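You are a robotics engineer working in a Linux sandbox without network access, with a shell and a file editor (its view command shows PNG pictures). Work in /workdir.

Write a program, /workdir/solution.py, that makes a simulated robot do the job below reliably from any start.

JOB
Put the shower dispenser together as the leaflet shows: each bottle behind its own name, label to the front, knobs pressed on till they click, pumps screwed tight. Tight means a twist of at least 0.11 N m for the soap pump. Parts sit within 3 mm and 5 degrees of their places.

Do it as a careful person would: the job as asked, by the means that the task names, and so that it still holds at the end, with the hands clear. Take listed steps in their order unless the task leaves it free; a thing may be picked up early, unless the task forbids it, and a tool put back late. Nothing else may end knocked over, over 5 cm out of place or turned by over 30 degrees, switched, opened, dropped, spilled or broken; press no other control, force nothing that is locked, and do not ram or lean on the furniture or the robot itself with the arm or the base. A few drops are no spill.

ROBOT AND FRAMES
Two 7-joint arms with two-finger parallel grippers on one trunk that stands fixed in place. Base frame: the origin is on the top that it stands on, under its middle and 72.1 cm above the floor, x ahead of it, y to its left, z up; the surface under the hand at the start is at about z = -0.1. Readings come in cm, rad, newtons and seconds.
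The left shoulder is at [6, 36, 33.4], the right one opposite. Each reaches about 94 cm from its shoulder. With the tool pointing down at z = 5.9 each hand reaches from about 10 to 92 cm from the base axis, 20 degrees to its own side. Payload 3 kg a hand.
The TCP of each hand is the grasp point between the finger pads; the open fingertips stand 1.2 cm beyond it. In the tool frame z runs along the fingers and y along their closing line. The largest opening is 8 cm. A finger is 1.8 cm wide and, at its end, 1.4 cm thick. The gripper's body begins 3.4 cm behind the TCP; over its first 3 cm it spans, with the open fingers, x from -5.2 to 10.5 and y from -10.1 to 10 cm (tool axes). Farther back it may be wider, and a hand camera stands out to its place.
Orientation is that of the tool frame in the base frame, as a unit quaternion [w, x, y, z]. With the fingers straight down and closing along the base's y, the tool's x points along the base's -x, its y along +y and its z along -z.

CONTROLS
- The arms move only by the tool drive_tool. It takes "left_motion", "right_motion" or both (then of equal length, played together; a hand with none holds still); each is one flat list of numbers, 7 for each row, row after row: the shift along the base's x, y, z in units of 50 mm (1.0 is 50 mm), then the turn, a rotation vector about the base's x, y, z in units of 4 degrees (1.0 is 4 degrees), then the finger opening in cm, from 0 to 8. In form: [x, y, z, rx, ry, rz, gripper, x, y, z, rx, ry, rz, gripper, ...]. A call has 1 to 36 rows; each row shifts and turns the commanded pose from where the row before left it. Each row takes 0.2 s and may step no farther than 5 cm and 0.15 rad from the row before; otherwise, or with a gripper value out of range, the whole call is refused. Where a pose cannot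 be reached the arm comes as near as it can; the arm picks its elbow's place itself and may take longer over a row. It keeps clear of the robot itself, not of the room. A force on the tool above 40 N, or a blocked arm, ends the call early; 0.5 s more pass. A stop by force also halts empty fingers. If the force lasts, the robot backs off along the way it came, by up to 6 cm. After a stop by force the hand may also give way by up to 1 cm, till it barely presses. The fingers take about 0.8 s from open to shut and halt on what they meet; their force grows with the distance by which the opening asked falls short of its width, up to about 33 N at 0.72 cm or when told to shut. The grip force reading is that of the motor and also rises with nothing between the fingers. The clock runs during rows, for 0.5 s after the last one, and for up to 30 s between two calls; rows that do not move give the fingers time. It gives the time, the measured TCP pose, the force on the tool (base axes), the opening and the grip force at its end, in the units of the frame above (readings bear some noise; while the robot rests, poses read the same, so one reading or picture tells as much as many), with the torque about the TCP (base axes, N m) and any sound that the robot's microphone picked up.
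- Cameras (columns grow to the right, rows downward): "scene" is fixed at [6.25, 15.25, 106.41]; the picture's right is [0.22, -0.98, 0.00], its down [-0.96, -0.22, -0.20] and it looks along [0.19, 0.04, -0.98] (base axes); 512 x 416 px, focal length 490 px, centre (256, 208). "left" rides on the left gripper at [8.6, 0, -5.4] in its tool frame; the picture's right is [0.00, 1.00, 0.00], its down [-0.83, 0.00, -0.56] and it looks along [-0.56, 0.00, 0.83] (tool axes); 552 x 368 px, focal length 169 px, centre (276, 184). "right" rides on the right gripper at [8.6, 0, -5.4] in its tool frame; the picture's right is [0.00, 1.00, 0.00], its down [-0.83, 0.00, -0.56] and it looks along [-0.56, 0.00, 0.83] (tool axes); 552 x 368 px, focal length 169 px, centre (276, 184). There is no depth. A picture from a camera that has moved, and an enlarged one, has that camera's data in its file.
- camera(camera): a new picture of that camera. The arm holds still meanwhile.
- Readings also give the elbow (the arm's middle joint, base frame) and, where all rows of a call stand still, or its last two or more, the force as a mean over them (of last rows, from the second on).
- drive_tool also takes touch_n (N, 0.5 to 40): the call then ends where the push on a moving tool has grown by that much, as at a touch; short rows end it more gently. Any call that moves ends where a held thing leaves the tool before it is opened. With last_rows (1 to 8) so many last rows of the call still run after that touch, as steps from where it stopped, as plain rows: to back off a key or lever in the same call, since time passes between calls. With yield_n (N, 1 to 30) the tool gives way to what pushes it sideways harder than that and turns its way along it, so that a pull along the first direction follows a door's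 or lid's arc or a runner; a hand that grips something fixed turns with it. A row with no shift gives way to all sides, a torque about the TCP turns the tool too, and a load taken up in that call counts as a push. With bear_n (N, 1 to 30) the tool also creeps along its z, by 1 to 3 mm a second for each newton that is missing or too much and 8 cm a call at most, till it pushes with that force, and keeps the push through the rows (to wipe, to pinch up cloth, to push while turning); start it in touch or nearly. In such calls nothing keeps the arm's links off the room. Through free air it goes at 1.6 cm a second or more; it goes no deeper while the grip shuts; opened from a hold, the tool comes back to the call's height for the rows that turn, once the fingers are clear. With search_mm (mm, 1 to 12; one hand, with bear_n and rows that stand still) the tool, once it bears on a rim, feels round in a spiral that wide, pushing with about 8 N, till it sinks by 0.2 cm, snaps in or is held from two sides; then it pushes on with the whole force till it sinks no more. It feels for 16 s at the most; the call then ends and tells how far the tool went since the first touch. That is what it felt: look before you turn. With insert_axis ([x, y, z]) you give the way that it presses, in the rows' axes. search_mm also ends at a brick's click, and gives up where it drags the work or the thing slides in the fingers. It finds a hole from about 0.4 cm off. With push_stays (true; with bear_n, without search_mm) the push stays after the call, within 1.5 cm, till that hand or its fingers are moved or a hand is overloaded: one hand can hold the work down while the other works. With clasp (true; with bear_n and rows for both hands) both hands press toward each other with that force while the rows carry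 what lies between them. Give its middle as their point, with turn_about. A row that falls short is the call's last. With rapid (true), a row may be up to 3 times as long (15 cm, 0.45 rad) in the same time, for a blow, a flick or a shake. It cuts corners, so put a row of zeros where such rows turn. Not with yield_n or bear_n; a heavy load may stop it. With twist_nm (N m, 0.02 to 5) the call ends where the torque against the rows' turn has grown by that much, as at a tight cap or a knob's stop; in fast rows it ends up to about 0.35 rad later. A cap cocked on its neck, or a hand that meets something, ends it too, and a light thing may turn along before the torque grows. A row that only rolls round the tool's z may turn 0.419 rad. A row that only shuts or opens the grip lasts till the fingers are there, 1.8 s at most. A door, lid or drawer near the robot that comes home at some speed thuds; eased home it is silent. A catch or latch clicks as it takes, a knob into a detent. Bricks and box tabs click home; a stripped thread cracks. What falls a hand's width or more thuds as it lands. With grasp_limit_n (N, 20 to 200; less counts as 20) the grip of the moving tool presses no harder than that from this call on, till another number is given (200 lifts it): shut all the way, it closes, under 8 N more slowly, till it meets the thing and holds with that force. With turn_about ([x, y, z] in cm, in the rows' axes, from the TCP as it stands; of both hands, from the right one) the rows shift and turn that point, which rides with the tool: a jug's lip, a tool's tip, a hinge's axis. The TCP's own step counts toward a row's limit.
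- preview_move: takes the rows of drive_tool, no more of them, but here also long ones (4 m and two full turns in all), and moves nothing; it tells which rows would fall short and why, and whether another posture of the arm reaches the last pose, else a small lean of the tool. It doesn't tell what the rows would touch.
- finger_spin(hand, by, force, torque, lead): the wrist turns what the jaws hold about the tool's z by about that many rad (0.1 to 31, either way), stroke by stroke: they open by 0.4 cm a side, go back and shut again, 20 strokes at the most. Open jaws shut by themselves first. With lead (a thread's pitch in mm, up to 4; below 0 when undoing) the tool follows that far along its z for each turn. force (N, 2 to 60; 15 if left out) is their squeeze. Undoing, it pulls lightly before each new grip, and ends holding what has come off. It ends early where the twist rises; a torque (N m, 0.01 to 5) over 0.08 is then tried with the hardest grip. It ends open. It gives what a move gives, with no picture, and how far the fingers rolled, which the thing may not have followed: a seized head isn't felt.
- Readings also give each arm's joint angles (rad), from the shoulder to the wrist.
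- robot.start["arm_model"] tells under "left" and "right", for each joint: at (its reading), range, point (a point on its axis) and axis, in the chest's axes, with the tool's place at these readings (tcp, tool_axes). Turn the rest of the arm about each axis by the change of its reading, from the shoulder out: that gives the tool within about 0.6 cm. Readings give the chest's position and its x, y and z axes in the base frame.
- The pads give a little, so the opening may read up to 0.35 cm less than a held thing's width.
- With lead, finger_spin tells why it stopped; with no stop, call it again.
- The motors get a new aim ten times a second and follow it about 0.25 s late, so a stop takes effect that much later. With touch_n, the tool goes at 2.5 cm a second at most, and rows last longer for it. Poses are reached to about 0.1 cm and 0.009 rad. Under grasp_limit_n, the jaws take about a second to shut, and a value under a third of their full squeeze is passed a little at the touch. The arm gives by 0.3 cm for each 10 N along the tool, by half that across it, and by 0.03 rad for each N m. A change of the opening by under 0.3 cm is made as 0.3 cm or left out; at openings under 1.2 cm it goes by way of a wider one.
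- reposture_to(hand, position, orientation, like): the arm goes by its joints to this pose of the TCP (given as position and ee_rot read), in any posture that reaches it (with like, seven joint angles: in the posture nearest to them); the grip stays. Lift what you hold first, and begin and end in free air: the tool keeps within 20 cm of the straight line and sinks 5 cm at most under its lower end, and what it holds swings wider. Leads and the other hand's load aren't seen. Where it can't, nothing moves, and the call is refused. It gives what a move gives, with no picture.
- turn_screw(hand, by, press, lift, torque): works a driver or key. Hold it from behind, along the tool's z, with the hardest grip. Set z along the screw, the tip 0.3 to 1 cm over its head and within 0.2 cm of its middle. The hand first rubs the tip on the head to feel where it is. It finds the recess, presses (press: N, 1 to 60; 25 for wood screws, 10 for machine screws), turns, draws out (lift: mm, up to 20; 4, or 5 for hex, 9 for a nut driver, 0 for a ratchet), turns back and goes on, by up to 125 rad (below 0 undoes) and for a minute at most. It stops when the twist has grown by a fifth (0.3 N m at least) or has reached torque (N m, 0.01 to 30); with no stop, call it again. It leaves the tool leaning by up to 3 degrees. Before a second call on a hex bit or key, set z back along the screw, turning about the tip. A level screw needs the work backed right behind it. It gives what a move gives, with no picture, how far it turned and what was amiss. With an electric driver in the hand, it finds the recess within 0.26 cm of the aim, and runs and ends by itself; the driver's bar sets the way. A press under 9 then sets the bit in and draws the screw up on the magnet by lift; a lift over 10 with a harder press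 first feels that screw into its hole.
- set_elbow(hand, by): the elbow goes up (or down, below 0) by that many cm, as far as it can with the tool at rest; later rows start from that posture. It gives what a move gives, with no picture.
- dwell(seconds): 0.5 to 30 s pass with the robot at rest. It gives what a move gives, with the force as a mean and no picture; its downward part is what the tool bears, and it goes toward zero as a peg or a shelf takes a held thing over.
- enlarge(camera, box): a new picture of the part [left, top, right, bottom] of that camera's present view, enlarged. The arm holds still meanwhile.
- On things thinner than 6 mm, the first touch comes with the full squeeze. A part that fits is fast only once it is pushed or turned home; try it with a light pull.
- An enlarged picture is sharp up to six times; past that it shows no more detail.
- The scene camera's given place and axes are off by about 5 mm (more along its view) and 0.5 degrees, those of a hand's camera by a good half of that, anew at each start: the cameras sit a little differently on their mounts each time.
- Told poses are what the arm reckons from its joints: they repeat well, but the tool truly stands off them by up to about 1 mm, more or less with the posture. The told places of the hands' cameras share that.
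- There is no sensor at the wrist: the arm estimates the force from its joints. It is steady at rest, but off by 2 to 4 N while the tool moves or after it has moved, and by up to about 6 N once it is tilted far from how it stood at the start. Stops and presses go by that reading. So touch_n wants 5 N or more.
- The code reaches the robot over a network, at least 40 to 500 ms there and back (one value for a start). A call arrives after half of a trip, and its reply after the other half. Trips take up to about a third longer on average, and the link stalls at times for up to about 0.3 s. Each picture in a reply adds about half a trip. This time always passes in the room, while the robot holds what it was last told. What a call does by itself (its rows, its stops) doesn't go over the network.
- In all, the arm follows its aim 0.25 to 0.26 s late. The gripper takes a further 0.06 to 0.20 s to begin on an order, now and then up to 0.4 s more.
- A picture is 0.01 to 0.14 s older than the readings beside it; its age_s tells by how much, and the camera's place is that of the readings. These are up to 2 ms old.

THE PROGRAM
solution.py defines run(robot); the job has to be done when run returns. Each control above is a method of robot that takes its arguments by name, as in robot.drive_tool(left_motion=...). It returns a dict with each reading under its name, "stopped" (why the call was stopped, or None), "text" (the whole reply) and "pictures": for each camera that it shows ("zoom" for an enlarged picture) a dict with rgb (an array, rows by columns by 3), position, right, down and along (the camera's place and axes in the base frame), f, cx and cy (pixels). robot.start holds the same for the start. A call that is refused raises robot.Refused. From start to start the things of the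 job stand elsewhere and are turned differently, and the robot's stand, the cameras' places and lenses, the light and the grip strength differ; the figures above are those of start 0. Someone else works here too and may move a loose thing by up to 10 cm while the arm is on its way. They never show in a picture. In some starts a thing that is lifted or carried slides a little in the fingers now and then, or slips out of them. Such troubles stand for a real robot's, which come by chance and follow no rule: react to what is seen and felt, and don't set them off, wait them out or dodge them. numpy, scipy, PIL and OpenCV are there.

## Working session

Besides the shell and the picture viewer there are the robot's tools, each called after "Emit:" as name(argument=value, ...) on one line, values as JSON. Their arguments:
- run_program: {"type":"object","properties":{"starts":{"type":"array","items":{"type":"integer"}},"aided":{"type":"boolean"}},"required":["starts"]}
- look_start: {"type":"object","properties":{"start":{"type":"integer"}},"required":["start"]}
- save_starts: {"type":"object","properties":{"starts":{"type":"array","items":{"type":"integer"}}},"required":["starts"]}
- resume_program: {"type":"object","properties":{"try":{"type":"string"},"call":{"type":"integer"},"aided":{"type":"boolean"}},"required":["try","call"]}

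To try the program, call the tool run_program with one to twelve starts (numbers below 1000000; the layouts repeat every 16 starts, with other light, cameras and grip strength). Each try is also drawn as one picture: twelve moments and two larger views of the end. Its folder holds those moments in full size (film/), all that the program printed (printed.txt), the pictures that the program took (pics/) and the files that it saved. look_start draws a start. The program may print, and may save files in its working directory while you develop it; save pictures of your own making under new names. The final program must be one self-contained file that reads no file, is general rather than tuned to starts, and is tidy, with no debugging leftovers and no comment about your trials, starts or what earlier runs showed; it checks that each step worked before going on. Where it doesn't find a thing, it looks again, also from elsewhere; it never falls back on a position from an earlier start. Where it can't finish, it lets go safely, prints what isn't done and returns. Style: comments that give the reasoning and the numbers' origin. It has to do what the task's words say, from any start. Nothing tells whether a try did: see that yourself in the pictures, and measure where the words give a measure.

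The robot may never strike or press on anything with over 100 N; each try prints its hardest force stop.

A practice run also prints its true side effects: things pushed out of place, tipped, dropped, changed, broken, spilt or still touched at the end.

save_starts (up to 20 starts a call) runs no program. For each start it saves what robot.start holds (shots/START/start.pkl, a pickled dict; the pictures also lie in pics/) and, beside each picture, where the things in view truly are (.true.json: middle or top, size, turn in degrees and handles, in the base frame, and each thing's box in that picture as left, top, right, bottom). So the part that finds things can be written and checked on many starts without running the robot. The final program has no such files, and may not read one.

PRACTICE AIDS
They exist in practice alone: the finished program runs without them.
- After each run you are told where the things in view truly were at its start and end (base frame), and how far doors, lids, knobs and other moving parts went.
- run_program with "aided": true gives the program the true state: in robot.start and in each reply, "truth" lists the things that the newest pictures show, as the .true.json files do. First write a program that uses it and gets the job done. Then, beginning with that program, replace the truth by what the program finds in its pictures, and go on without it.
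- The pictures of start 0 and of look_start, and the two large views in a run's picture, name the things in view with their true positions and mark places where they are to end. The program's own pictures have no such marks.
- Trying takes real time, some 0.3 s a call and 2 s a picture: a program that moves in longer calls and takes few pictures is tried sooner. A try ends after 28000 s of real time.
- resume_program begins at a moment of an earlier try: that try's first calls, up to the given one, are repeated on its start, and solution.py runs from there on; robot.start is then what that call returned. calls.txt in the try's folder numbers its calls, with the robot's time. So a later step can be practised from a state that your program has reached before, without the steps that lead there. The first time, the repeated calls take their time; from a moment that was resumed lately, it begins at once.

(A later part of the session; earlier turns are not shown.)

```bash
cd /workdir; cat src/60_body.py
```

```text
# ---------------------------------------------------------------------------
# Moving
# ---------------------------------------------------------------------------

class Trouble(Exception):
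    """A step did not work out. The job then looks again and repeats it."""


class NoWay(Trouble):
    """A move cannot be made; nothing has been touched."""


def other_than(hand):
    return HANDS[hand == "left"]


def between(one, other, share):
    twist = turn_vector(other[:3, :3] @ one[:3, :3].T)
    return frame(one[:3, 3] + share * (other[:3, 3] - one[:3, 3]), turn(share * twist) @ one[:3, :3])


def load_balls(shape, grip):
    """Balls over a held part's surface, in the tool frame."""
    points = np.unique(np.round(shape.points / 1.5), axis=0, return_index=True)[1]
    return np.c_[apply(grip, shape.points[points]), np.full(len(points), 0.3)]


class Body:
    """The robot, with its latest readings. It knows the room and keeps the arms clear of it."""

    WALL_GAP = 2.5          # the walls are known to about 1.5 cm
    TRAVEL_GAP = 2.5        # between a travelling hand, or its load, and other things
    ARM_GAP = 9.0           # between the two arms: reposture_to wants about 8 cm ...
    NEAR_GAP = 4.5          # ... and drive_tool about 4
    BUMP = 12.0             # N: twice what the force estimate may be off by in a tilting move

    def __init__(self, robot, room):
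        self.robot, self.room = robot, room
        self.readings = dict(robot.start)
        self.arms = {hand: Arm(robot.start, hand) for hand in HANDS}
        self.asked = {hand: 8.0 for hand in HANDS}      # the opening that each hand was last told
        self.load = {hand: None for hand in HANDS}      # (thing, its pose in the tool frame)
        self.trail = {hand: [] for hand in HANDS}       # tool poses that lead back to travelling height
        self.fixed = [(STAND, np.eye(4)), (BOOM, BOOM_POSE)] \
            + [(FOOT, shift(*arm.shoulder[:2])) for arm in self.arms.values()]
        self.fixed_blocks = Blocks(self.fixed)
        self.feet = {hand: Blocks([foot]) for hand, foot in zip(HANDS, self.fixed[2:])}
        self.random = np.random.default_rng(0)
        self.still = True
        self.catches = 0        # how many knobs have been heard to snap on, and not to pop off again

    def call(self, control, **arguments):
        try:
            reply = getattr(self.robot, control)(**arguments)
        except self.robot.Refused as refusal:
            raise NoWay(f"{control} was refused: {refusal}") from None
        self.readings.update(reply)
        self.still = control == "dwell"
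        heard = "".join(line for line in reply["text"].splitlines() if line.startswith("heard"))
        self.catches += heard.count("snap") - heard.count("pop")
        for hand, load in self.load.items():
            if load:
                part, grip = load
                part.pose = self.tool(hand) @ grip
                if self.opening(hand) < 0.5 * part.width_at(inverse(grip)) or "left the tool" in (reply["stopped"] or ""):
                    self.load[hand] = None
                    part.lose()
                    raise Trouble(f"the {part.name} slipped out of the fingers")
        return reply

    def settle(self):
        """The arm creeps on by about half a millimetre after a move."""
        if not self.still:
            self.call("dwell", seconds=0.5)

    def joints(self, hand):
        return np.array(self.readings[f"{hand}_joint angles"], float)

    def opening(self, hand):
        return self.readings[f"{hand}_gripper_width"]

    def force(self, hand):
        return np.array(self.readings[f"{hand}_ft_force"], float)

    def tool(self, hand):
        axes = Rotation.from_quat(np.roll(self.readings[f"{hand}_ee_rot"], -1)).as_matrix()
        return frame(self.readings[f"{hand}_position"], axes)

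    def balls(self, hand, joints=None):
        """Arm and hand together, for each posture."""
        joints = self.joints(hand) if joints is None else joints
        arm = self.arms[hand]
        parts = arm.balls(joints), carried(arm.tool_pose(joints), HAND_HULL)
        return np.hstack([part[0] for part in parts]), np.hstack([part[1] for part in parts])

    # -- clearance ----------------------------------------------------------

    def tool_gaps(self, poses, balls, blocks, floor=0.0):
        """Gaps from balls that ride on the tool to the table, to the things on it and to the robot's fixed parts."""
        centres, radii = carried(poses, balls)
        above = (centres[..., 2] - radii).min(1) - self.room.level - floor
        return np.array([above, blocks.gap(centres, radii), self.fixed_blocks.gap(centres, radii)])

    def tool_gap(self, poses, balls, blocks, floor=0.0):
        return self.tool_gaps(poses, balls, blocks, floor).min(0)

    def travel_slack(self, poses, balls, blocks):
        return self.tool_gap(poses, balls, blocks, self.room.cruise) - self.TRAVEL_GAP

    def arm_slack(self, hand, joints, blocks, travelling):
        return self.arm_slacks(hand, joints, blocks, travelling).min(0)

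    def arm_slacks(self, hand, joints, blocks, travelling):
        """How much more room than needed the arm has from walls, things and the robot's own parts."""
        arm = self.arms[hand]
        centres, radii = self.balls(hand, joints)
        links = np.r_[arm.ball_links, np.full(len(HAND_HULL), 7)]

        def of(first, last):
            chosen = (links >= first) & (links <= last)
            return centres[:, chosen], radii[chosen]

        outer = of(2, 6)
        body = carried(arm.tool_pose(joints), HAND_BALLS)
        foot = self.feet[other_than(hand)]
        shoulder = self.arms[other_than(hand)].shoulder[None, None], np.array([10.0])
        return np.array([self.room.wall_gap(*of(2, 7)) - self.WALL_GAP,
                         (outer[0][..., 2] - outer[1]).min(1) - travelling * self.room.cruise - 2,
                         blocks.gap(*of(2, 5)) - 1.5, blocks.gap(*of(6, 6)) - 0.3,
                         self.fixed_blocks.gap(*outer) - 1.5, self.fixed_blocks.gap(*body) - 2.3,
                         foot.gap(*outer, 13.0) - (self.ARM_GAP if travelling else self.NEAR_GAP),
                         ball_gap(of(2, 7), shoulder) - travelling * self.ARM_GAP,
                         foot.gap(*body, 8.0) - (self.NEAR_GAP if travelling else 3.0),
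                         ball_gap(of(0, 1), of(5, 6)) - 1, ball_gap(of(0, 3), body) - 1.5])

    def travel_balls(self, hand):
        balls = [HAND_BALLS, finger_balls(self.opening(hand))]
        if self.load[hand]:
            balls.append(load_balls(self.load[hand][0].shape, self.load[hand][1]))
        return np.vstack(balls)

    def surroundings(self, *but):
        return self.room.blocks([*but, *(load[0] for load in self.load.values() if load)])

    # -- choosing postures ----------------------------------------------------

    def strain(self, hand, joints, slack):
        return self.arms[hand].awkwardness(joints) + 0.25 * np.maximum(3 - slack, 0) ** 2

    def follow(self, hand, lines, blocks, travelling=True):
        """The best postures along each line of tool poses: (costs, joints). No way costs infinity."""
        arm, lines = self.arms[hand], np.array(lines)
        costs, chosen = np.full(len(lines), np.inf), np.zeros(lines.shape[:2] + (7,))
        if not len(lines):
            return costs, chosen
        if len(lines) > 100:    # in lots, to spare memory
            lots = [self.follow(hand, lines[k:k + 100], blocks, travelling) for k in range(0, len(lines), 100)]
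            return tuple(np.concatenate(column) for column in zip(*lots))
        seeds = [np.vstack([self.joints(hand), arm.seeds(line[0], 0 if travelling else 10, self.random)])
                 for line in lines]
        owner = np.repeat(np.arange(len(lines)), len(seeds[0]))
        path, cost = np.vstack(seeds)[:, None], np.zeros(len(owner))
        for k in range(lines.shape[1]):
            joints, good = arm.solve(lines[owner, k], path[:, -1])
            if k:
                good &= np.abs(joints - path[:, -1])[:, :6].max(1) < 0.7
            if not good.any():
                return costs, chosen
            slack = np.full(len(good), -1.0)
            slack[good] = self.arm_slack(hand, joints[good], blocks, travelling)
            cost = np.maximum(cost, self.strain(hand, joints, slack))
            good = slack > 0
            path, cost, owner = np.hstack([path, joints[:, None]])[good], cost[good], owner[good]
            if not good.any():
                return costs, chosen
        cost += 0.1 * np.abs(path[:, -1] - self.joints(hand)).max(1)
        for k in np.argsort(-cost):
            costs[owner[k]], chosen[owner[k]] = cost[k], path[k, 1:]
        return costs, chosen

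    def dips(self, hand, goals, heights, openings, blocks):
        """Like follow, for going straight up from each tool pose among the things."""
        costs, chosen = np.full(len(goals), np.inf), np.zeros((len(goals), 2, 7))
        poses = np.repeat(goals[:, None], 2 + int(max(heights) / 2), 1)
        poses[..., 2, 3] += np.linspace(0, heights, poses.shape[1]).T

        def gaps(lines, balls):
            return self.tool_gap(lines.reshape(-1, 4, 4), balls, blocks).reshape(len(lines), -1).min(1)

        body, fingers = gaps(poses, HAND_BALLS), np.zeros(len(goals))
        for opening in set(openings):
            fingers[openings == opening] = gaps(poses[openings == opening], finger_balls(opening))
        free = (body > 0.5) & (fingers > 0)
        costs[free], chosen[free] = self.follow(hand, poses[free][:, [0, -1]], blocks, False)
        return costs + np.maximum(1.8 - body, 0), chosen

    def way_out(self, hand, joints, pairs):
        """Postures, joined by straight tool moves, from one among the things to one fit for travel; or None.

        pairs: balls that ride on the tool, each lot with the blocks that it has to keep off."""
        arm, ways, count = self.arms[hand], [(0.0, [joints])], 150
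        both, blocks = np.vstack([balls for balls, _ in pairs]), pairs[0][1]

        def gaps(poses):
            return np.min([self.tool_gap(poses, *pair) for pair in pairs], 0)

        least_gap = min(0.8, gaps(arm.tool_pose(joints))[0] - 0.1)
        least_slack = min(0.0, self.arm_slack(hand, joints, blocks, False)[0] - 0.1)
        # Straight up if that is roomy; else random legs, each round going on from the best ends so far.
        for tries in (4, count, count, count):
            parents = self.random.integers(len(ways), size=tries)
            now, cost = np.array([ways[k][1][-1] for k in parents]), np.array([ways[k][0] for k in parents])
            starts = arm.tool_pose(now)
            wild = self.random.uniform(0, 1, (tries, 1)) * (np.arange(tries)[:, None] > 3)
            moves, twists = wild * self.random.normal(0, 8, (tries, 3)), wild * self.random.normal(0, 0.3, (tries, 3))
            centres, radii = carried(starts, both)
            short = self.room.level + self.room.cruise + self.TRAVEL_GAP - (centres[..., 2] - radii).min(1)
            stretch = 1 + wild[:, 0] * np.where(np.arange(tries) % 3 == 2, -1, 0.25)
            moves[:, 2] = (np.maximum(short, 0) + 2.5) * stretch
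            moves[:4, 2] += (0, 2, 4, 6)
            cost += 0.03 * np.linalg.norm(moves, axis=1) + 0.5 * np.linalg.norm(twists, axis=1)
            alive = np.arange(tries)
            for share in np.linspace(0.1, 1, 10):
                poses = starts[alive]
                poses[:, :3, :3] = Rotation.from_rotvec(share * twists[alive]).as_matrix() @ poses[:, :3, :3]
                poses[:, :3, 3] += share * moves[alive]
                moved, good = arm.solve(poses, now[alive], rounds=12)
                slack, gap = self.arm_slack(hand, moved, blocks, False), gaps(poses)
                good &= (np.abs(moved - now[alive]).max(1) < 0.3) & (slack > least_slack) & (gap > least_gap)
                now[alive] = moved
                cost[alive] += 0.1 * (self.strain(hand, moved, slack) + 2 * np.maximum(2 - gap, 0))
                alive = alive[good]
                if not len(alive):
                    break
            else:
                slack = np.minimum(self.arm_slack(hand, now[alive], blocks, True),
                                   self.travel_slack(arm.tool_pose(now[alive]), both, blocks))
                if slack.max() > 0:
                    k = min(alive[slack > 0], key=lambda k: cost[k] + 0.5 * arm.awkwardness(now[k]))
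                    return ways[parents[k]][1] + [now[k]]
                best = alive[np.argsort(cost[alive] - 0.3 * slack)[:8]]
                ways = ways[:1] + [(cost[k], ways[parents[k]][1] + [now[k]]) for k in best]
        return None

    def free_steps(self, hand, poses, blocks, balls):
        """How many of these tool poses, which lead on from the present one, the arm can pass through."""
        arm, joints = self.arms[hand], [self.joints(hand)]
        for pose in poses:
            reached, good = arm.solve(pose, joints[-1:])
            if not good[0]:
                break
            joints.append(reached[0])
        joints = np.array(joints)
        slacks = np.array([self.arm_slack(hand, joints, blocks, False),
                           self.tool_gap(arm.tool_pose(joints), balls, blocks) - 0.8,
                           ball_gap(self.balls(hand, joints), self.balls(other_than(hand))) - self.NEAR_GAP])
        return int(np.cumprod(np.all(slacks >= np.minimum(slacks[:, :1] - 0.1, 0), 0)).sum()) - 1

    def is_free(self, hand, goal):
        """Whether the tool, with its load, can go straight from here to a pose close by."""
        poses = [between(self.tool(hand), goal, k / 6) for k in range(1, 7)]
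        return self.free_steps(hand, poses, self.surroundings(), self.travel_balls(hand)) == len(poses)

    def can_glide(self, hand, poses):
        """Ask the robot itself whether it can go through these poses, since its own limits are what counts."""
        rows = []
        for here, there in zip([self.tool(hand), *poses], poses):
            leg = np.r_[(there[:3, 3] - here[:3, 3]) / 5, np.degrees(turn_vector(there[:3, :3] @ here[:3, :3].T)) / 4]
            rows += [*(leg / 4).tolist(), self.asked[hand]] * 4
        text = self.robot.preview_move(**{f"{hand}_motion": rows})["text"]
        if "fall short" in text: print('   preview', text[:260]) #DEV
        return "fall short" not in text

    # -- moves ----------------------------------------------------------------

    def swing(self, hand, route, splits=3):
        """Go along a route. False if the arm took another posture on the way, for which the rest wasn't planned."""
        for joints in route:
            halves = [(self.joints(hand) + joints) / 2, joints]
            poses = self.arms[hand].tool_pose(np.linspace(self.joints(hand), joints, 20))
            # reposture_to is free to choose its way and knows no walls; short legs leave it little choice.
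            tilting = np.linalg.norm(np.diff(poses[:, 2, :3], axis=0), axis=1).sum()
            if tilting > (0.6 if self.load[hand] else 1.2):
                as_planned = self.swing(hand, halves, splits)
            else:
                try:
                    self.call("reposture_to", hand=hand, position=poses[-1, :3, 3].tolist(), like=joints.tolist(),
                              orientation=np.roll(Rotation.from_matrix(poses[-1, :3, :3]).as_quat(), 1).tolist())
                    as_planned = True
                    if np.abs(self.joints(hand) - joints).max() > 0.3: print('   POSTURE', joints, self.joints(hand)) #DEV
                except NoWay:
                    # A leg that the robot refuses may yet go in shorter ones.
                    if not splits:
                        raise
                    as_planned = self.swing(hand, halves, splits - 1)
            if self.readings["stopped"]:
                raise Trouble(self.readings["stopped"])
            if not as_planned or (np.abs(self.joints(hand) - joints).max() > 0.3 and joints is not route[-1]):
                return False
        return True

    def make_way(self, hand, passing, working, thorough):
        """Take the other arm away if it is near postures that this one will travel through or work in."""
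        idle = other_than(hand)
        centres, radii = self.balls(hand, np.array([*passing, *working]))
        margins = np.array([self.ARM_GAP] * len(passing) + [self.NEAR_GAP] * len(working))
        swept = centres.reshape(1, -1, 3), (margins[:, None] + radii).ravel()
        now = ball_gap(self.balls(idle), swept)[0]
        if now > 2:
            return
        foot = shift(*self.arms[idle].shoulder[:2])
        spots = [[foot @ spin(z=bearing) @ shift(out, 0, high) @ pointing_down(0)]
                 for bearing in rad(np.arange(-100, 101, 20)) for out in (32, 42, 52) for high in (34, 48)]
        costs, joints = self.follow(idle, spots, self.surroundings())
        gaps, beside = np.array([[ball_gap(self.balls(idle, posture), other)[0] for other in (swept, self.balls(hand))]
                                 for posture in joints[:, 0]]).T
        costs = np.where((gaps > now + 0.5) & (beside > self.ARM_GAP),
                         costs - 0.3 * np.minimum(gaps, 16) - 2 * np.minimum(gaps, 2), np.inf)
        for rank, k in enumerate(np.argsort(costs)[:6]):
            route = np.isfinite(costs[k]) and Router(self, idle, joints[k, 0]).route(thorough and rank > 3)
            with contextlib.suppress(NoWay):
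                if route and self.swing(idle, route):
                    return

    def travel(self, hand, goal, then=(), thorough=False):
        """Go through free air to a posture. then: postures that will follow, which need room too."""
        for either in HANDS:
            self.rise(either)
        for _ in range(3):
            route = Router(self, hand, goal, alone=True).route(thorough)
            if route:
                legs = zip([self.joints(hand)] + route, route)
                self.make_way(hand, [joints for leg in legs for joints in np.linspace(*leg, 10)], then, thorough)
                route = Router(self, hand, goal).route(thorough, route[:-1])
            if not route:
                break
            if self.swing(hand, route):
                return
        raise NoWay(f"no clear way for the {hand} arm")

    def descend(self, hand, poses):
        """Go in among the things, slowly enough to stop at a touch, and remember the way back."""
        for pose in poses:
            self.trail[hand].append(self.tool(hand))
            self.glide(hand, pose, touch_n=self.BUMP)
        self.trail[hand].append(self.tool(hand))

    def rise(self, hand):
        """Go back the way the hand came, and on until hand and load are fit for travel."""
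        trail, self.trail[hand] = self.trail[hand], []
        if trail and trail[-1][2, 3] > self.tool(hand)[2, 3] + 0.2:
            # No part weighs near 12 N, so a load that pulls back that hard is caught on something.
            if self.step(hand, UP * (trail[-1][2, 3] - self.tool(hand)[2, 3]), touch_n=self.BUMP)["stopped"] \
                    and self.load[hand]:
                raise Trouble(f"the {self.release(hand).name} is stuck")
        for pose in trail[::-1]:
            if apart(pose, self.tool(hand)) > 0.5 or angle_between(pose, self.tool(hand)) > 0.05:
                if not self.gets_to(hand, pose):
                    break
        for _ in range(4):
            balls, blocks = self.travel_balls(hand), self.surroundings()
            if self.travel_slack(self.tool(hand)[None], balls, blocks)[0] >= -0.5:
                return
            way = self.way_out(hand, self.joints(hand), [(balls, blocks)])
            poses = self.arms[hand].tool_pose(way[1:]) if way else [shift(z=3.0) @ self.tool(hand)]
            all(self.gets_to(hand, pose, touch_n=self.BUMP) for pose in poses)

    def gets_to(self, hand, goal, **options):
        """A straight move that may fail."""
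        stopped = self.step_to(hand, goal, **options)["stopped"]
        return not stopped and apart(self.tool(hand), goal) < 1.0 and angle_between(self.tool(hand), goal) < 0.1

    def step(self, hand, move=(0, 0, 0), twist=(0, 0, 0), speed=12.0, rate=0.6, wait=0, **options):
        """Shift (cm) and turn (rad) the tool evenly, at speed cm/s or rate rad/s; then wait some rows."""
        count = int(np.ceil(max(np.linalg.norm(move) / speed, np.linalg.norm(twist) / rate, 0.1) / 0.2))
        count = min(count, 36 - wait)
        row = [*np.divide(move, 5 * count), *np.degrees(twist) / (4 * count), self.asked[hand]]
        rows = row * count + [0, 0, 0, 0, 0, 0, self.asked[hand]] * wait
        return self.call("drive_tool", **{f"{hand}_motion": [float(v) for v in rows]}, **options)

    def step_to(self, hand, goal, **options):
        here = self.tool(hand)
        return self.step(hand, goal[:3, 3] - here[:3, 3], turn_vector(goal[:3, :3] @ here[:3, :3].T), **options)

    def glide(self, hand, goal, **options):
        """A straight move that should meet nothing."""
        reply = self.step_to(hand, goal, **options)
        if reply["stopped"]:
            raise Trouble(reply["stopped"])
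        if apart(self.tool(hand), goal) > 1.0:
            raise Trouble(f"the {hand} hand fell short of its goal")

    def glide_exactly(self, hand, goal, within=0.04):
        """One move ends up to a millimetre off; small further ones take up the rest."""
        for _ in range(3):
            self.glide(hand, goal, speed=4.0, wait=2)
            if apart(self.tool(hand), goal) < within and angle_between(self.tool(hand), goal) < within / 8:
                break

    def set_opening(self, hand, width, **options):
        self.asked[hand] = float(np.clip(width, 0, 8))
        return self.step(hand, **options)

    def release(self, hand, spare=1.0):
        """Let go of the load, and return it."""
        (part, grip), self.load[hand] = self.load[hand], None
        self.set_opening(hand, max(part.span_at(inverse(grip)), self.opening(hand)) + spare, wait=3)
        return part
```

```bash
cd /workdir; cat src/79_fit.py src/80_job.py
```

```text
# ---------------------------------------------------------------------------
# Fitting parts to the caddy
# ---------------------------------------------------------------------------

class Fitting:
    GIVE = np.array([0.015, 0.015, 0.03])       # cm by which the arm yields to a newton
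    OVERRUN = 0.5       # rad past the thread's end: plain to see, yet the nozzle stays clear of the fingers

    def __init__(self, handling):
        self.handling, self.survey = handling, handling.survey
        self.kit, self.eyes, self.body = handling.kit, handling.eyes, handling.body

    def fit(self, hand):
        """Put the load in its place, make it fast if it is a knob or a pump, and let go. False if it can't get there."""
        part = self.body.load[hand][0]
        seats = self.kit.free_seats(part)
        try:
            seat = seats[self.handling.bring(hand, [self.kit.caddy.pose @ seat for seat in seats])]
        except NoWay:
            return False
        self.aim(hand)
        work = {DISH: self.lay_in, KNOB: self.press_on, PUMP: self.set_on}.get(part.shape, self.slide_in)
        work(hand, part, seat)
        self.body.release(hand, self.handling.LOOSE)
        return True

    def fasten(self, part):
        """Come back to a knob or a pump that is in its place, but still loose."""
        handling = self.handling
        hand, hold = handling.approach(part, handling.picks(part))
        self.survey.measure_caddy(hand)
        if part.shape is PUMP:
            handling.grip(hand, part, hold)
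            self.screw(hand, part)
            self.body.release(hand, handling.LOOSE)
        else:
            # Shut fingertips on its top cannot slide along it, as a grip can.
            self.body.set_opening(hand, 0, wait=3)
            tips = frame(apply(part.pose, (0, 0, KNOB_HIGH + 0.5)), self.body.tool(hand)[:3, :3])
            self.body.glide_exactly(hand, tips @ shift(z=-FINGERTIP))
            self.press(hand, part, self.body.force(hand), self.body.catches)

    def check(self, part):
        """See whether the part is in its seat, and fast if it has to be."""
        view, fast = self.survey.view_seated(part), part.clicked or part.shape is not KNOB
        if part.shape is PUMP:
            lag = self.survey.nozzle_lag(part, view)
            self.turn(part, -lag)
            print('   lag', round(lag, 2), 'turned', round(part.turned, 2)) #DEV
            fast = lag > self.OVERRUN / 3
        if not self.survey.is_in_seat(part, view):
            part.doubts += 1
            # A second look may clear the doubt. If not, what isn't fast yet is treated as if it had been dropped.
            if part.doubts % 2 == 0 and not (part.clicked or part.turned):
                part.seat = None
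                part.lose()
            raise Trouble(f"the {part.name} does not look properly seated")
        part.done, part.doubts = fast, 0

    def aim(self, hand):
        """Measure load and caddy with one camera in one posture, so that their errors cancel."""
        body, caddy, here = self.body, self.kit.caddy, self.body.tool(hand)
        if body.load[hand][0].shape in (BAR, DISH):
            # These hide what they go onto, so the hand steps aside for the picture, best to the front.
            front = -here[:3, 1] * np.sign(here[:3, 1] @ caddy.pose[:3, 1])
            asides = [frame(side * front + back * here[:3, 0] * (1, 1, 0) + up * UP) @ here
                      for side in (5, -5, 3) for up in (1.5, 6, 12) for back in (3, 0)]
            body.step_to(hand, next((aside for aside in asides if body.is_free(hand, aside)), here), speed=4.0)
        self.survey.measure_caddy(hand)
        if apart(body.tool(hand), here) > 1:
            body.glide(hand, here, speed=4.0)
        self.handling.measure_grip(hand)

    def slide_in(self, hand, part, seat):
        caddy = self.kit.caddy.pose
        asides = [0.14 * side * caddy[:3, axis] for axis in (1, 0) for side in (-1, 1)]     # there is 1 mm of play
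        self.handling.lower_into(hand, caddy @ seat, part.entry + 0.4, asides)
        self.kit.put(part, seat)

    # -- the dish -----------------------------------------------------------------

    def feel(self, hand, way):
        """Creep this way until the load touches, and ease off again. False if it meets nothing."""
        touched = self.body.step(hand, way, speed=0.3, touch_n=6.0)["stopped"]
        print('   felt', P(inverse(self.kit.caddy.pose @ shift(0, DISH_Y, FLOOR)) @ self.kit.dish.pose), self.body.force(hand), bool(touched), [(t['centre'], t.get('tilt'), t.get('foot_top_z')) for t in self.body.readings.get('truth', []) if 'dish' in t['name']]) #DEV
        self.body.step(hand, -0.06 * unit(way), speed=0.3)
        return bool(touched)

    def lay_in(self, hand, dish, seat):
        """The dish has under 1 mm of play, less than the camera may be off by, so it is put in by touch.

        It comes down clear of the wall behind it, to just over the 0.7 cm lip, and is brought up to that wall.
        The end that is farther from the fingers is let down on the lip, and drops in when the other is pushed home."""
        handling, caddy = self.handling, self.kit.caddy.pose
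        end = np.copysign(1, (self.body.tool(hand) - dish.pose)[:3, 3] @ caddy[:3, 0])
        out = caddy @ shift(-0.35 * end, -0.5) @ seat
        handling.hold_at(hand, shift(z=dish.entry + 0.4) @ out)
        if handling.lower(hand, shift(z=0.85) @ out, beyond=0) > 0.4:
            raise Trouble("the dish met something on its way down")
        self.feel(hand, 0.9 * caddy[:3, 1])
        for _ in range(3):
            if handling.lower(hand, caddy @ seat, speed=0.5) > 0.55:
                self.feel(hand, 0.6 * caddy[:3, 1])
            elif not self.feel(hand, 0.9 * end * caddy[:3, 0]):
                break
            elif handling.lower(hand, caddy @ seat, speed=0.5) < handling.HOME:
                return self.kit.put(dish, seat)
        raise Trouble("the dish did not go down into its place")

    # -- knobs ------------------------------------------------------------------

    def press(self, hand, knob, unloaded, catches):
        """Push down step by step until it clicks, up to a third over the 25 N that such a fit may take."""
        body = self.body
        for _ in range(18):
            push = body.force(hand) - unloaded
            print('   press', body.tool(hand)[:3, 3], push, body.catches) #DEV
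            if body.catches > catches or push[2] > 31:
                break
            # It needs a straight push, and a stretched arm strays sideways as it presses.
            body.step(hand, (*(self.GIVE * push)[:2], -0.13), speed=0.7)
        body.step(hand, self.GIVE * (body.force(hand) - unloaded), speed=2.5)
        knob.clicked = body.catches > catches
        print('   eased', body.tool(hand)[:3, 3], body.force(hand) - unloaded, body.catches) #DEV

    def press_on(self, hand, knob, seat):
        body, goal = self.body, self.kit.caddy.pose @ seat
        self.handling.hold_at(hand, shift(z=knob.entry + 0.3) @ goal)
        unloaded, catches = body.force(hand), body.catches
        # Its bore is a sliding fit that takes about 10 N. If it bears on the pin's tip, the hand feels round.
        if self.handling.lower(hand, goal, force=12.0, speed=0.6) > 1.0:
            body.step(hand, wait=3, bear_n=10.0, search_mm=4.0, insert_axis=[0.0, 0.0, -1.0])
            print('   FELT', P(inverse(goal) @ knob.pose)) #DEV
            if knob.pose[2, 3] > goal[2, 3] + 1.0:
                raise Trouble("the knob did not find its pin")
        self.kit.put(knob, seat)
        self.press(hand, knob, unloaded, catches)

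    # -- pumps --------------------------------------------------------------------

    def set_on(self, hand, pump, seat):
        handling = self.handling
        handling.hold_at(hand, shift(z=pump.entry + 0.4) @ self.kit.caddy.pose @ seat)
        if handling.lower(hand, shift(z=2.0) @ self.kit.caddy.pose @ seat, beyond=0, speed=2.5) > 0.5:
            raise Trouble("the pump's tube did not go into the bottle")
        self.aim(hand)
        # It is not rubbed round on the neck, since a rocking bottle levers the bar against the knobs.
        asides = [(0.12 * x, 0.12 * y, 0) for x, y in itertools.product((0, 1, -1), repeat=2)][1:]
        handling.lower_into(hand, self.kit.caddy.pose @ seat, 1.5, sorted(asides, key=np.linalg.norm), speed=1.0)
        self.kit.put(pump, seat)
        pump.turned = 0.0
        self.screw(hand, pump)

    def turn(self, pump, angle):
        """Note that the pump has gone on down its thread."""
        pump.turned += angle
        self.kit.put(pump, pump.seat @ shift(z=-LEAD * angle / (2 * np.pi)) @ spin(z=-angle))

    def room_to_turn(self, hand, pump, way):
        """How far the hand can go round the pump: clockwise (way 1), which tightens, or back (-1)."""
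        body, arm, axis = self.body, self.body.arms[hand], frame(pump.pose[:3, 3])
        here = body.tool(hand)
        most = abs((arm.high if way * arm.roll_sign > 0 else arm.low)[6] - body.joints(hand)[6]) - 0.2
        if tilt(here) < np.pi - 0.1:
            most = min(most, 0.65)      # a leaning hand would swing the whole arm round
        poses = [axis @ spin(z=-way * angle) @ inverse(axis) @ here for angle in np.arange(0.1, most, 0.1)]
        return 0.1 * body.free_steps(hand, poses, body.surroundings(pump), HAND_BALLS)

    def shift_grip(self, hand, pump):
        """Let go, pass over the nozzle, and take the head again with the wrist wound back."""
        body = self.body
        body.release(hand, self.handling.GAPE)
        body.step(hand, 2.4 * UP, speed=5.0)
        above = shift(z=2.4) @ pump.pose @ pump.holds[0][1]
        skew = heading(body.tool(hand)) - heading(above)
        if tilt(body.tool(hand)) < np.pi - 0.05:
            body.glide(hand, above @ spin(z=-skew), speed=4.0)
        # The nozzle may point to either side of the hand, so the holds are half a turn apart.
        back = self.room_to_turn(hand, pump, -1)
        back -= (skew + back) % np.pi
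        if back < 0.3:
            raise Trouble("the hand has no room to turn the pump")
        body.step(hand, twist=back * UP, rate=1.5)
        self.handling.grip(hand, pump, pump.holds[0][1] @ spin(z=-skew - back))

    def screw(self, hand, pump):
        """Turn the pump to its thread's end and on, so that the fingers, at their full grip, slip round its head.

        That takes about 0.4 N m, and it shows afterwards as a lag of the nozzle. The torque estimate is off by
        0.2 N m, too much to tell 0.11 by, so it only guards against a much harder stop."""
        body = self.body
        body.trail[hand].clear()        # it won't lead back from where the wrist ends up
        end = THREAD if pump.turned < THREAD else pump.turned + np.pi
        while pump.turned < end + self.OVERRUN - 0.05:
            # The overrun is made slowly and in one grip.
            last = pump.turned > end - 0.25
            wanted = end + (self.OVERRUN if last else -0.15) - pump.turned
            leaning = pump.turned > 0 and tilt(body.tool(hand)) < np.pi - 0.1
            if leaning or self.room_to_turn(hand, pump, 1) < (wanted if last else 0.3):
                self.shift_grip(hand, pump)
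            angle, before = min(self.room_to_turn(hand, pump, 1), wanted), body.tool(hand)
            # The thread takes the collar under a light push.
            push = {"bear_n": 5.0} if pump.turned == 0 or end > THREAD else {}
            stopped = body.step(hand, -UP * LEAD * angle / (2 * np.pi), -angle * UP, rate=0.3 if last or end > THREAD else 0.74,
                                twist_nm=0.8 if last else 0.5, turn_about=(pump.pose - before)[:3, 3].tolist(), **push)["stopped"]
            angle = (heading(before) - heading(body.tool(hand)) + 0.3) % (2 * np.pi) - 0.3
            print('   turned', round(pump.turned + angle, 2), stopped, P(inverse(self.kit.caddy.pose) @ pump.pose), body.force(hand), body.readings[f'{hand}_ft_torque']) #DEV
            self.turn(pump, angle)
            if stopped or angle < 0.05:
                break


# ---------------------------------------------------------------------------
# The job
# ---------------------------------------------------------------------------

class Job:
    ATTEMPTS = 12       # for each part
    DETOUR = 2.0        # the cost of setting a part down on the way, against that of awkward postures

    def __init__(self, robot):
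        self.kit = Kit()
        self.room = Room(self.kit.things)
        self.body = Body(robot, self.room)
        self.eyes = Eyes(self.body)
        self.survey = Survey(self.kit, self.eyes)
        self.handling = Handling(self.survey)
        self.fitting = Fitting(self.handling)
        self.robot = robot #DEV

    def work(self):
        if not self.insist("looking round", self.survey.begin, lambda: self.room.bar_rest is not None, 4):
            return
        for part in self.kit.parts:
            checkpoint(self, self.kit.parts.index(part)) #DEV
            # Later parts can go on over one that is in its place, even if it couldn't be confirmed.
            if not self.assemble(part) and part.seat is None:
                return
            self.secure_knobs(part)

    def insist(self, what, step, is_done, attempts):
        for _ in range(attempts):
            try:
                self.clear_hands()
                step()
            except Trouble as trouble:
                print(f"{what}: {trouble}")
                print('TROUBLE at call', self.robot.n) #DEV
                checkpoint(self, f't{self.robot.n}') #DEV
            if is_done():
                return True
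        return False

    def assemble(self, part, attempts=ATTEMPTS):
        def step():
            self.survey.locate(self.kit.caddy, part, *self.kit.bottles, *self.kit.pumps)
            if part.seat is None:
                self.place(part)
            elif not part.doubts % 2 and part.shape in (KNOB, PUMP) and not part.clicked:
                self.fitting.fasten(part)
            if part.seat is not None and not part.done:
                self.fitting.check(part)

        self.handling.tried.clear()
        return self.insist(part.name, step, lambda: part.done, attempts)

    def secure_knobs(self, latest):
        """A pop tells that a knob has come out of its catch: most likely the one next to the latest part."""
        knobs = sorted((knob for knob in self.kit.knobs if knob.clicked), key=lambda knob: apart(knob.seat, latest.seat))
        if self.body.catches >= len(knobs):
            return
        print("A knob has popped loose, so it is pressed on again.")
        for attempts, knob in itertools.product((1, 6), knobs):
            if self.body.catches < len(knobs):
                knob.clicked = knob.done = False
                self.assemble(knob, attempts)
        for knob in knobs:
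            knob.clicked = knob.done = self.body.catches >= len(knobs)

    def place(self, part):
        """Carry the part to its seat or, if no good hold suits both ends, to a spot from where one does."""
        handling, kit = self.handling, self.kit
        hand = next((hand for hand, load in self.body.load.items() if load), None)
        if hand is None:
            if not part.fallen:
                self.survey.find_label(part)
            # Ways that are open in the model, yet fail again and again, count as shut.
            picks = handling.picks(part) if len(handling.tried) < 24 else []
            seats = [kit.caddy.pose @ seat for seat in kit.free_seats(part)]
            ways = handling.ways(part, [pick for pick in picks if part.is_ready(pick[2])], seats)
            if not ways or ways[0][0] > picks[0][0] + self.DETOUR:
                relays = handling.relays(part, picks)
                if relays and (not ways or relays[0][0] + self.DETOUR < ways[0][0]):
                    print('RELAY') #DEV
                    return handling.set_down(handling.take(part, relays))
            if not ways:
                return self.make_room(part)
            hand = handling.take(part, ways)
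        held, grip = self.body.load[hand]
        if not (held is part and part.is_ready(inverse(grip)) and self.fitting.fit(hand)):
            handling.set_down(hand)

    def make_room(self, part):
        """No hand can get at the part, so the nearest bottle that is still on the table is moved off."""
        handling = self.handling
        handling.tried.clear()
        near = [bottle for bottle in self.kit.bottles if bottle is not part and bottle.seat is None
                and np.linalg.norm(bottle.middle - part.middle) < handling.ELBOW_ROOM]
        for bottle in sorted(near, key=lambda bottle: np.linalg.norm(bottle.middle - part.middle)):
            relays = handling.relays(bottle, handling.picks(bottle))
            if relays:
                return handling.set_down(handling.take(bottle, relays))
        part.lose()
        raise NoWay(f"no hand can get at the {part.name}")

    def clear_hands(self):
        body = self.body
        for hand in HANDS:
            # What is in its seat may be fast there, and must not be pulled on.
            if body.load[hand] and body.load[hand][0].seat is not None:
                body.release(hand)
            if not body.load[hand] and body.asked[hand] == 0:
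                body.set_opening(hand, body.opening(hand) + 1.0, wait=3)
            body.rise(hand)

    def put_down(self):
        def step():
            self.survey.locate(self.kit.caddy)
            self.handling.set_down(hand)

        for hand in HANDS:
            if self.body.load[hand]:
                self.insist("putting down", step, lambda: not self.body.load[hand], 2)

    def let_go(self):
        """Whatever is still held is left right under the hand."""
        body = self.body
        for hand in HANDS:
            if body.load[hand]:
                body.trail[hand].append(body.tool(hand))
                height = body.load[hand][0].corners()[:, 2].min() - self.room.level
                body.step(hand, -height * UP, touch_n=self.handling.TOUCH)
                body.release(hand)


def run(robot):
    robot = Proxy(robot) #DEV
    job = Job(robot)
    for stage in (job.work, job.put_down, job.let_go, job.clear_hands):
        try:
            stage()
        except Exception as trouble:     # whatever went wrong, the hands still have to let go and get clear
            print(f"Stopped: {trouble}.")
            import traceback; print(traceback.format_exc()) #DEV
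    missing = [part.name for part in job.kit.parts if not part.done]
    print("Not done: " + ", ".join(missing) if missing else "The dispenser is put together.")
    print('cpu', time.process_time()) #DEV
```

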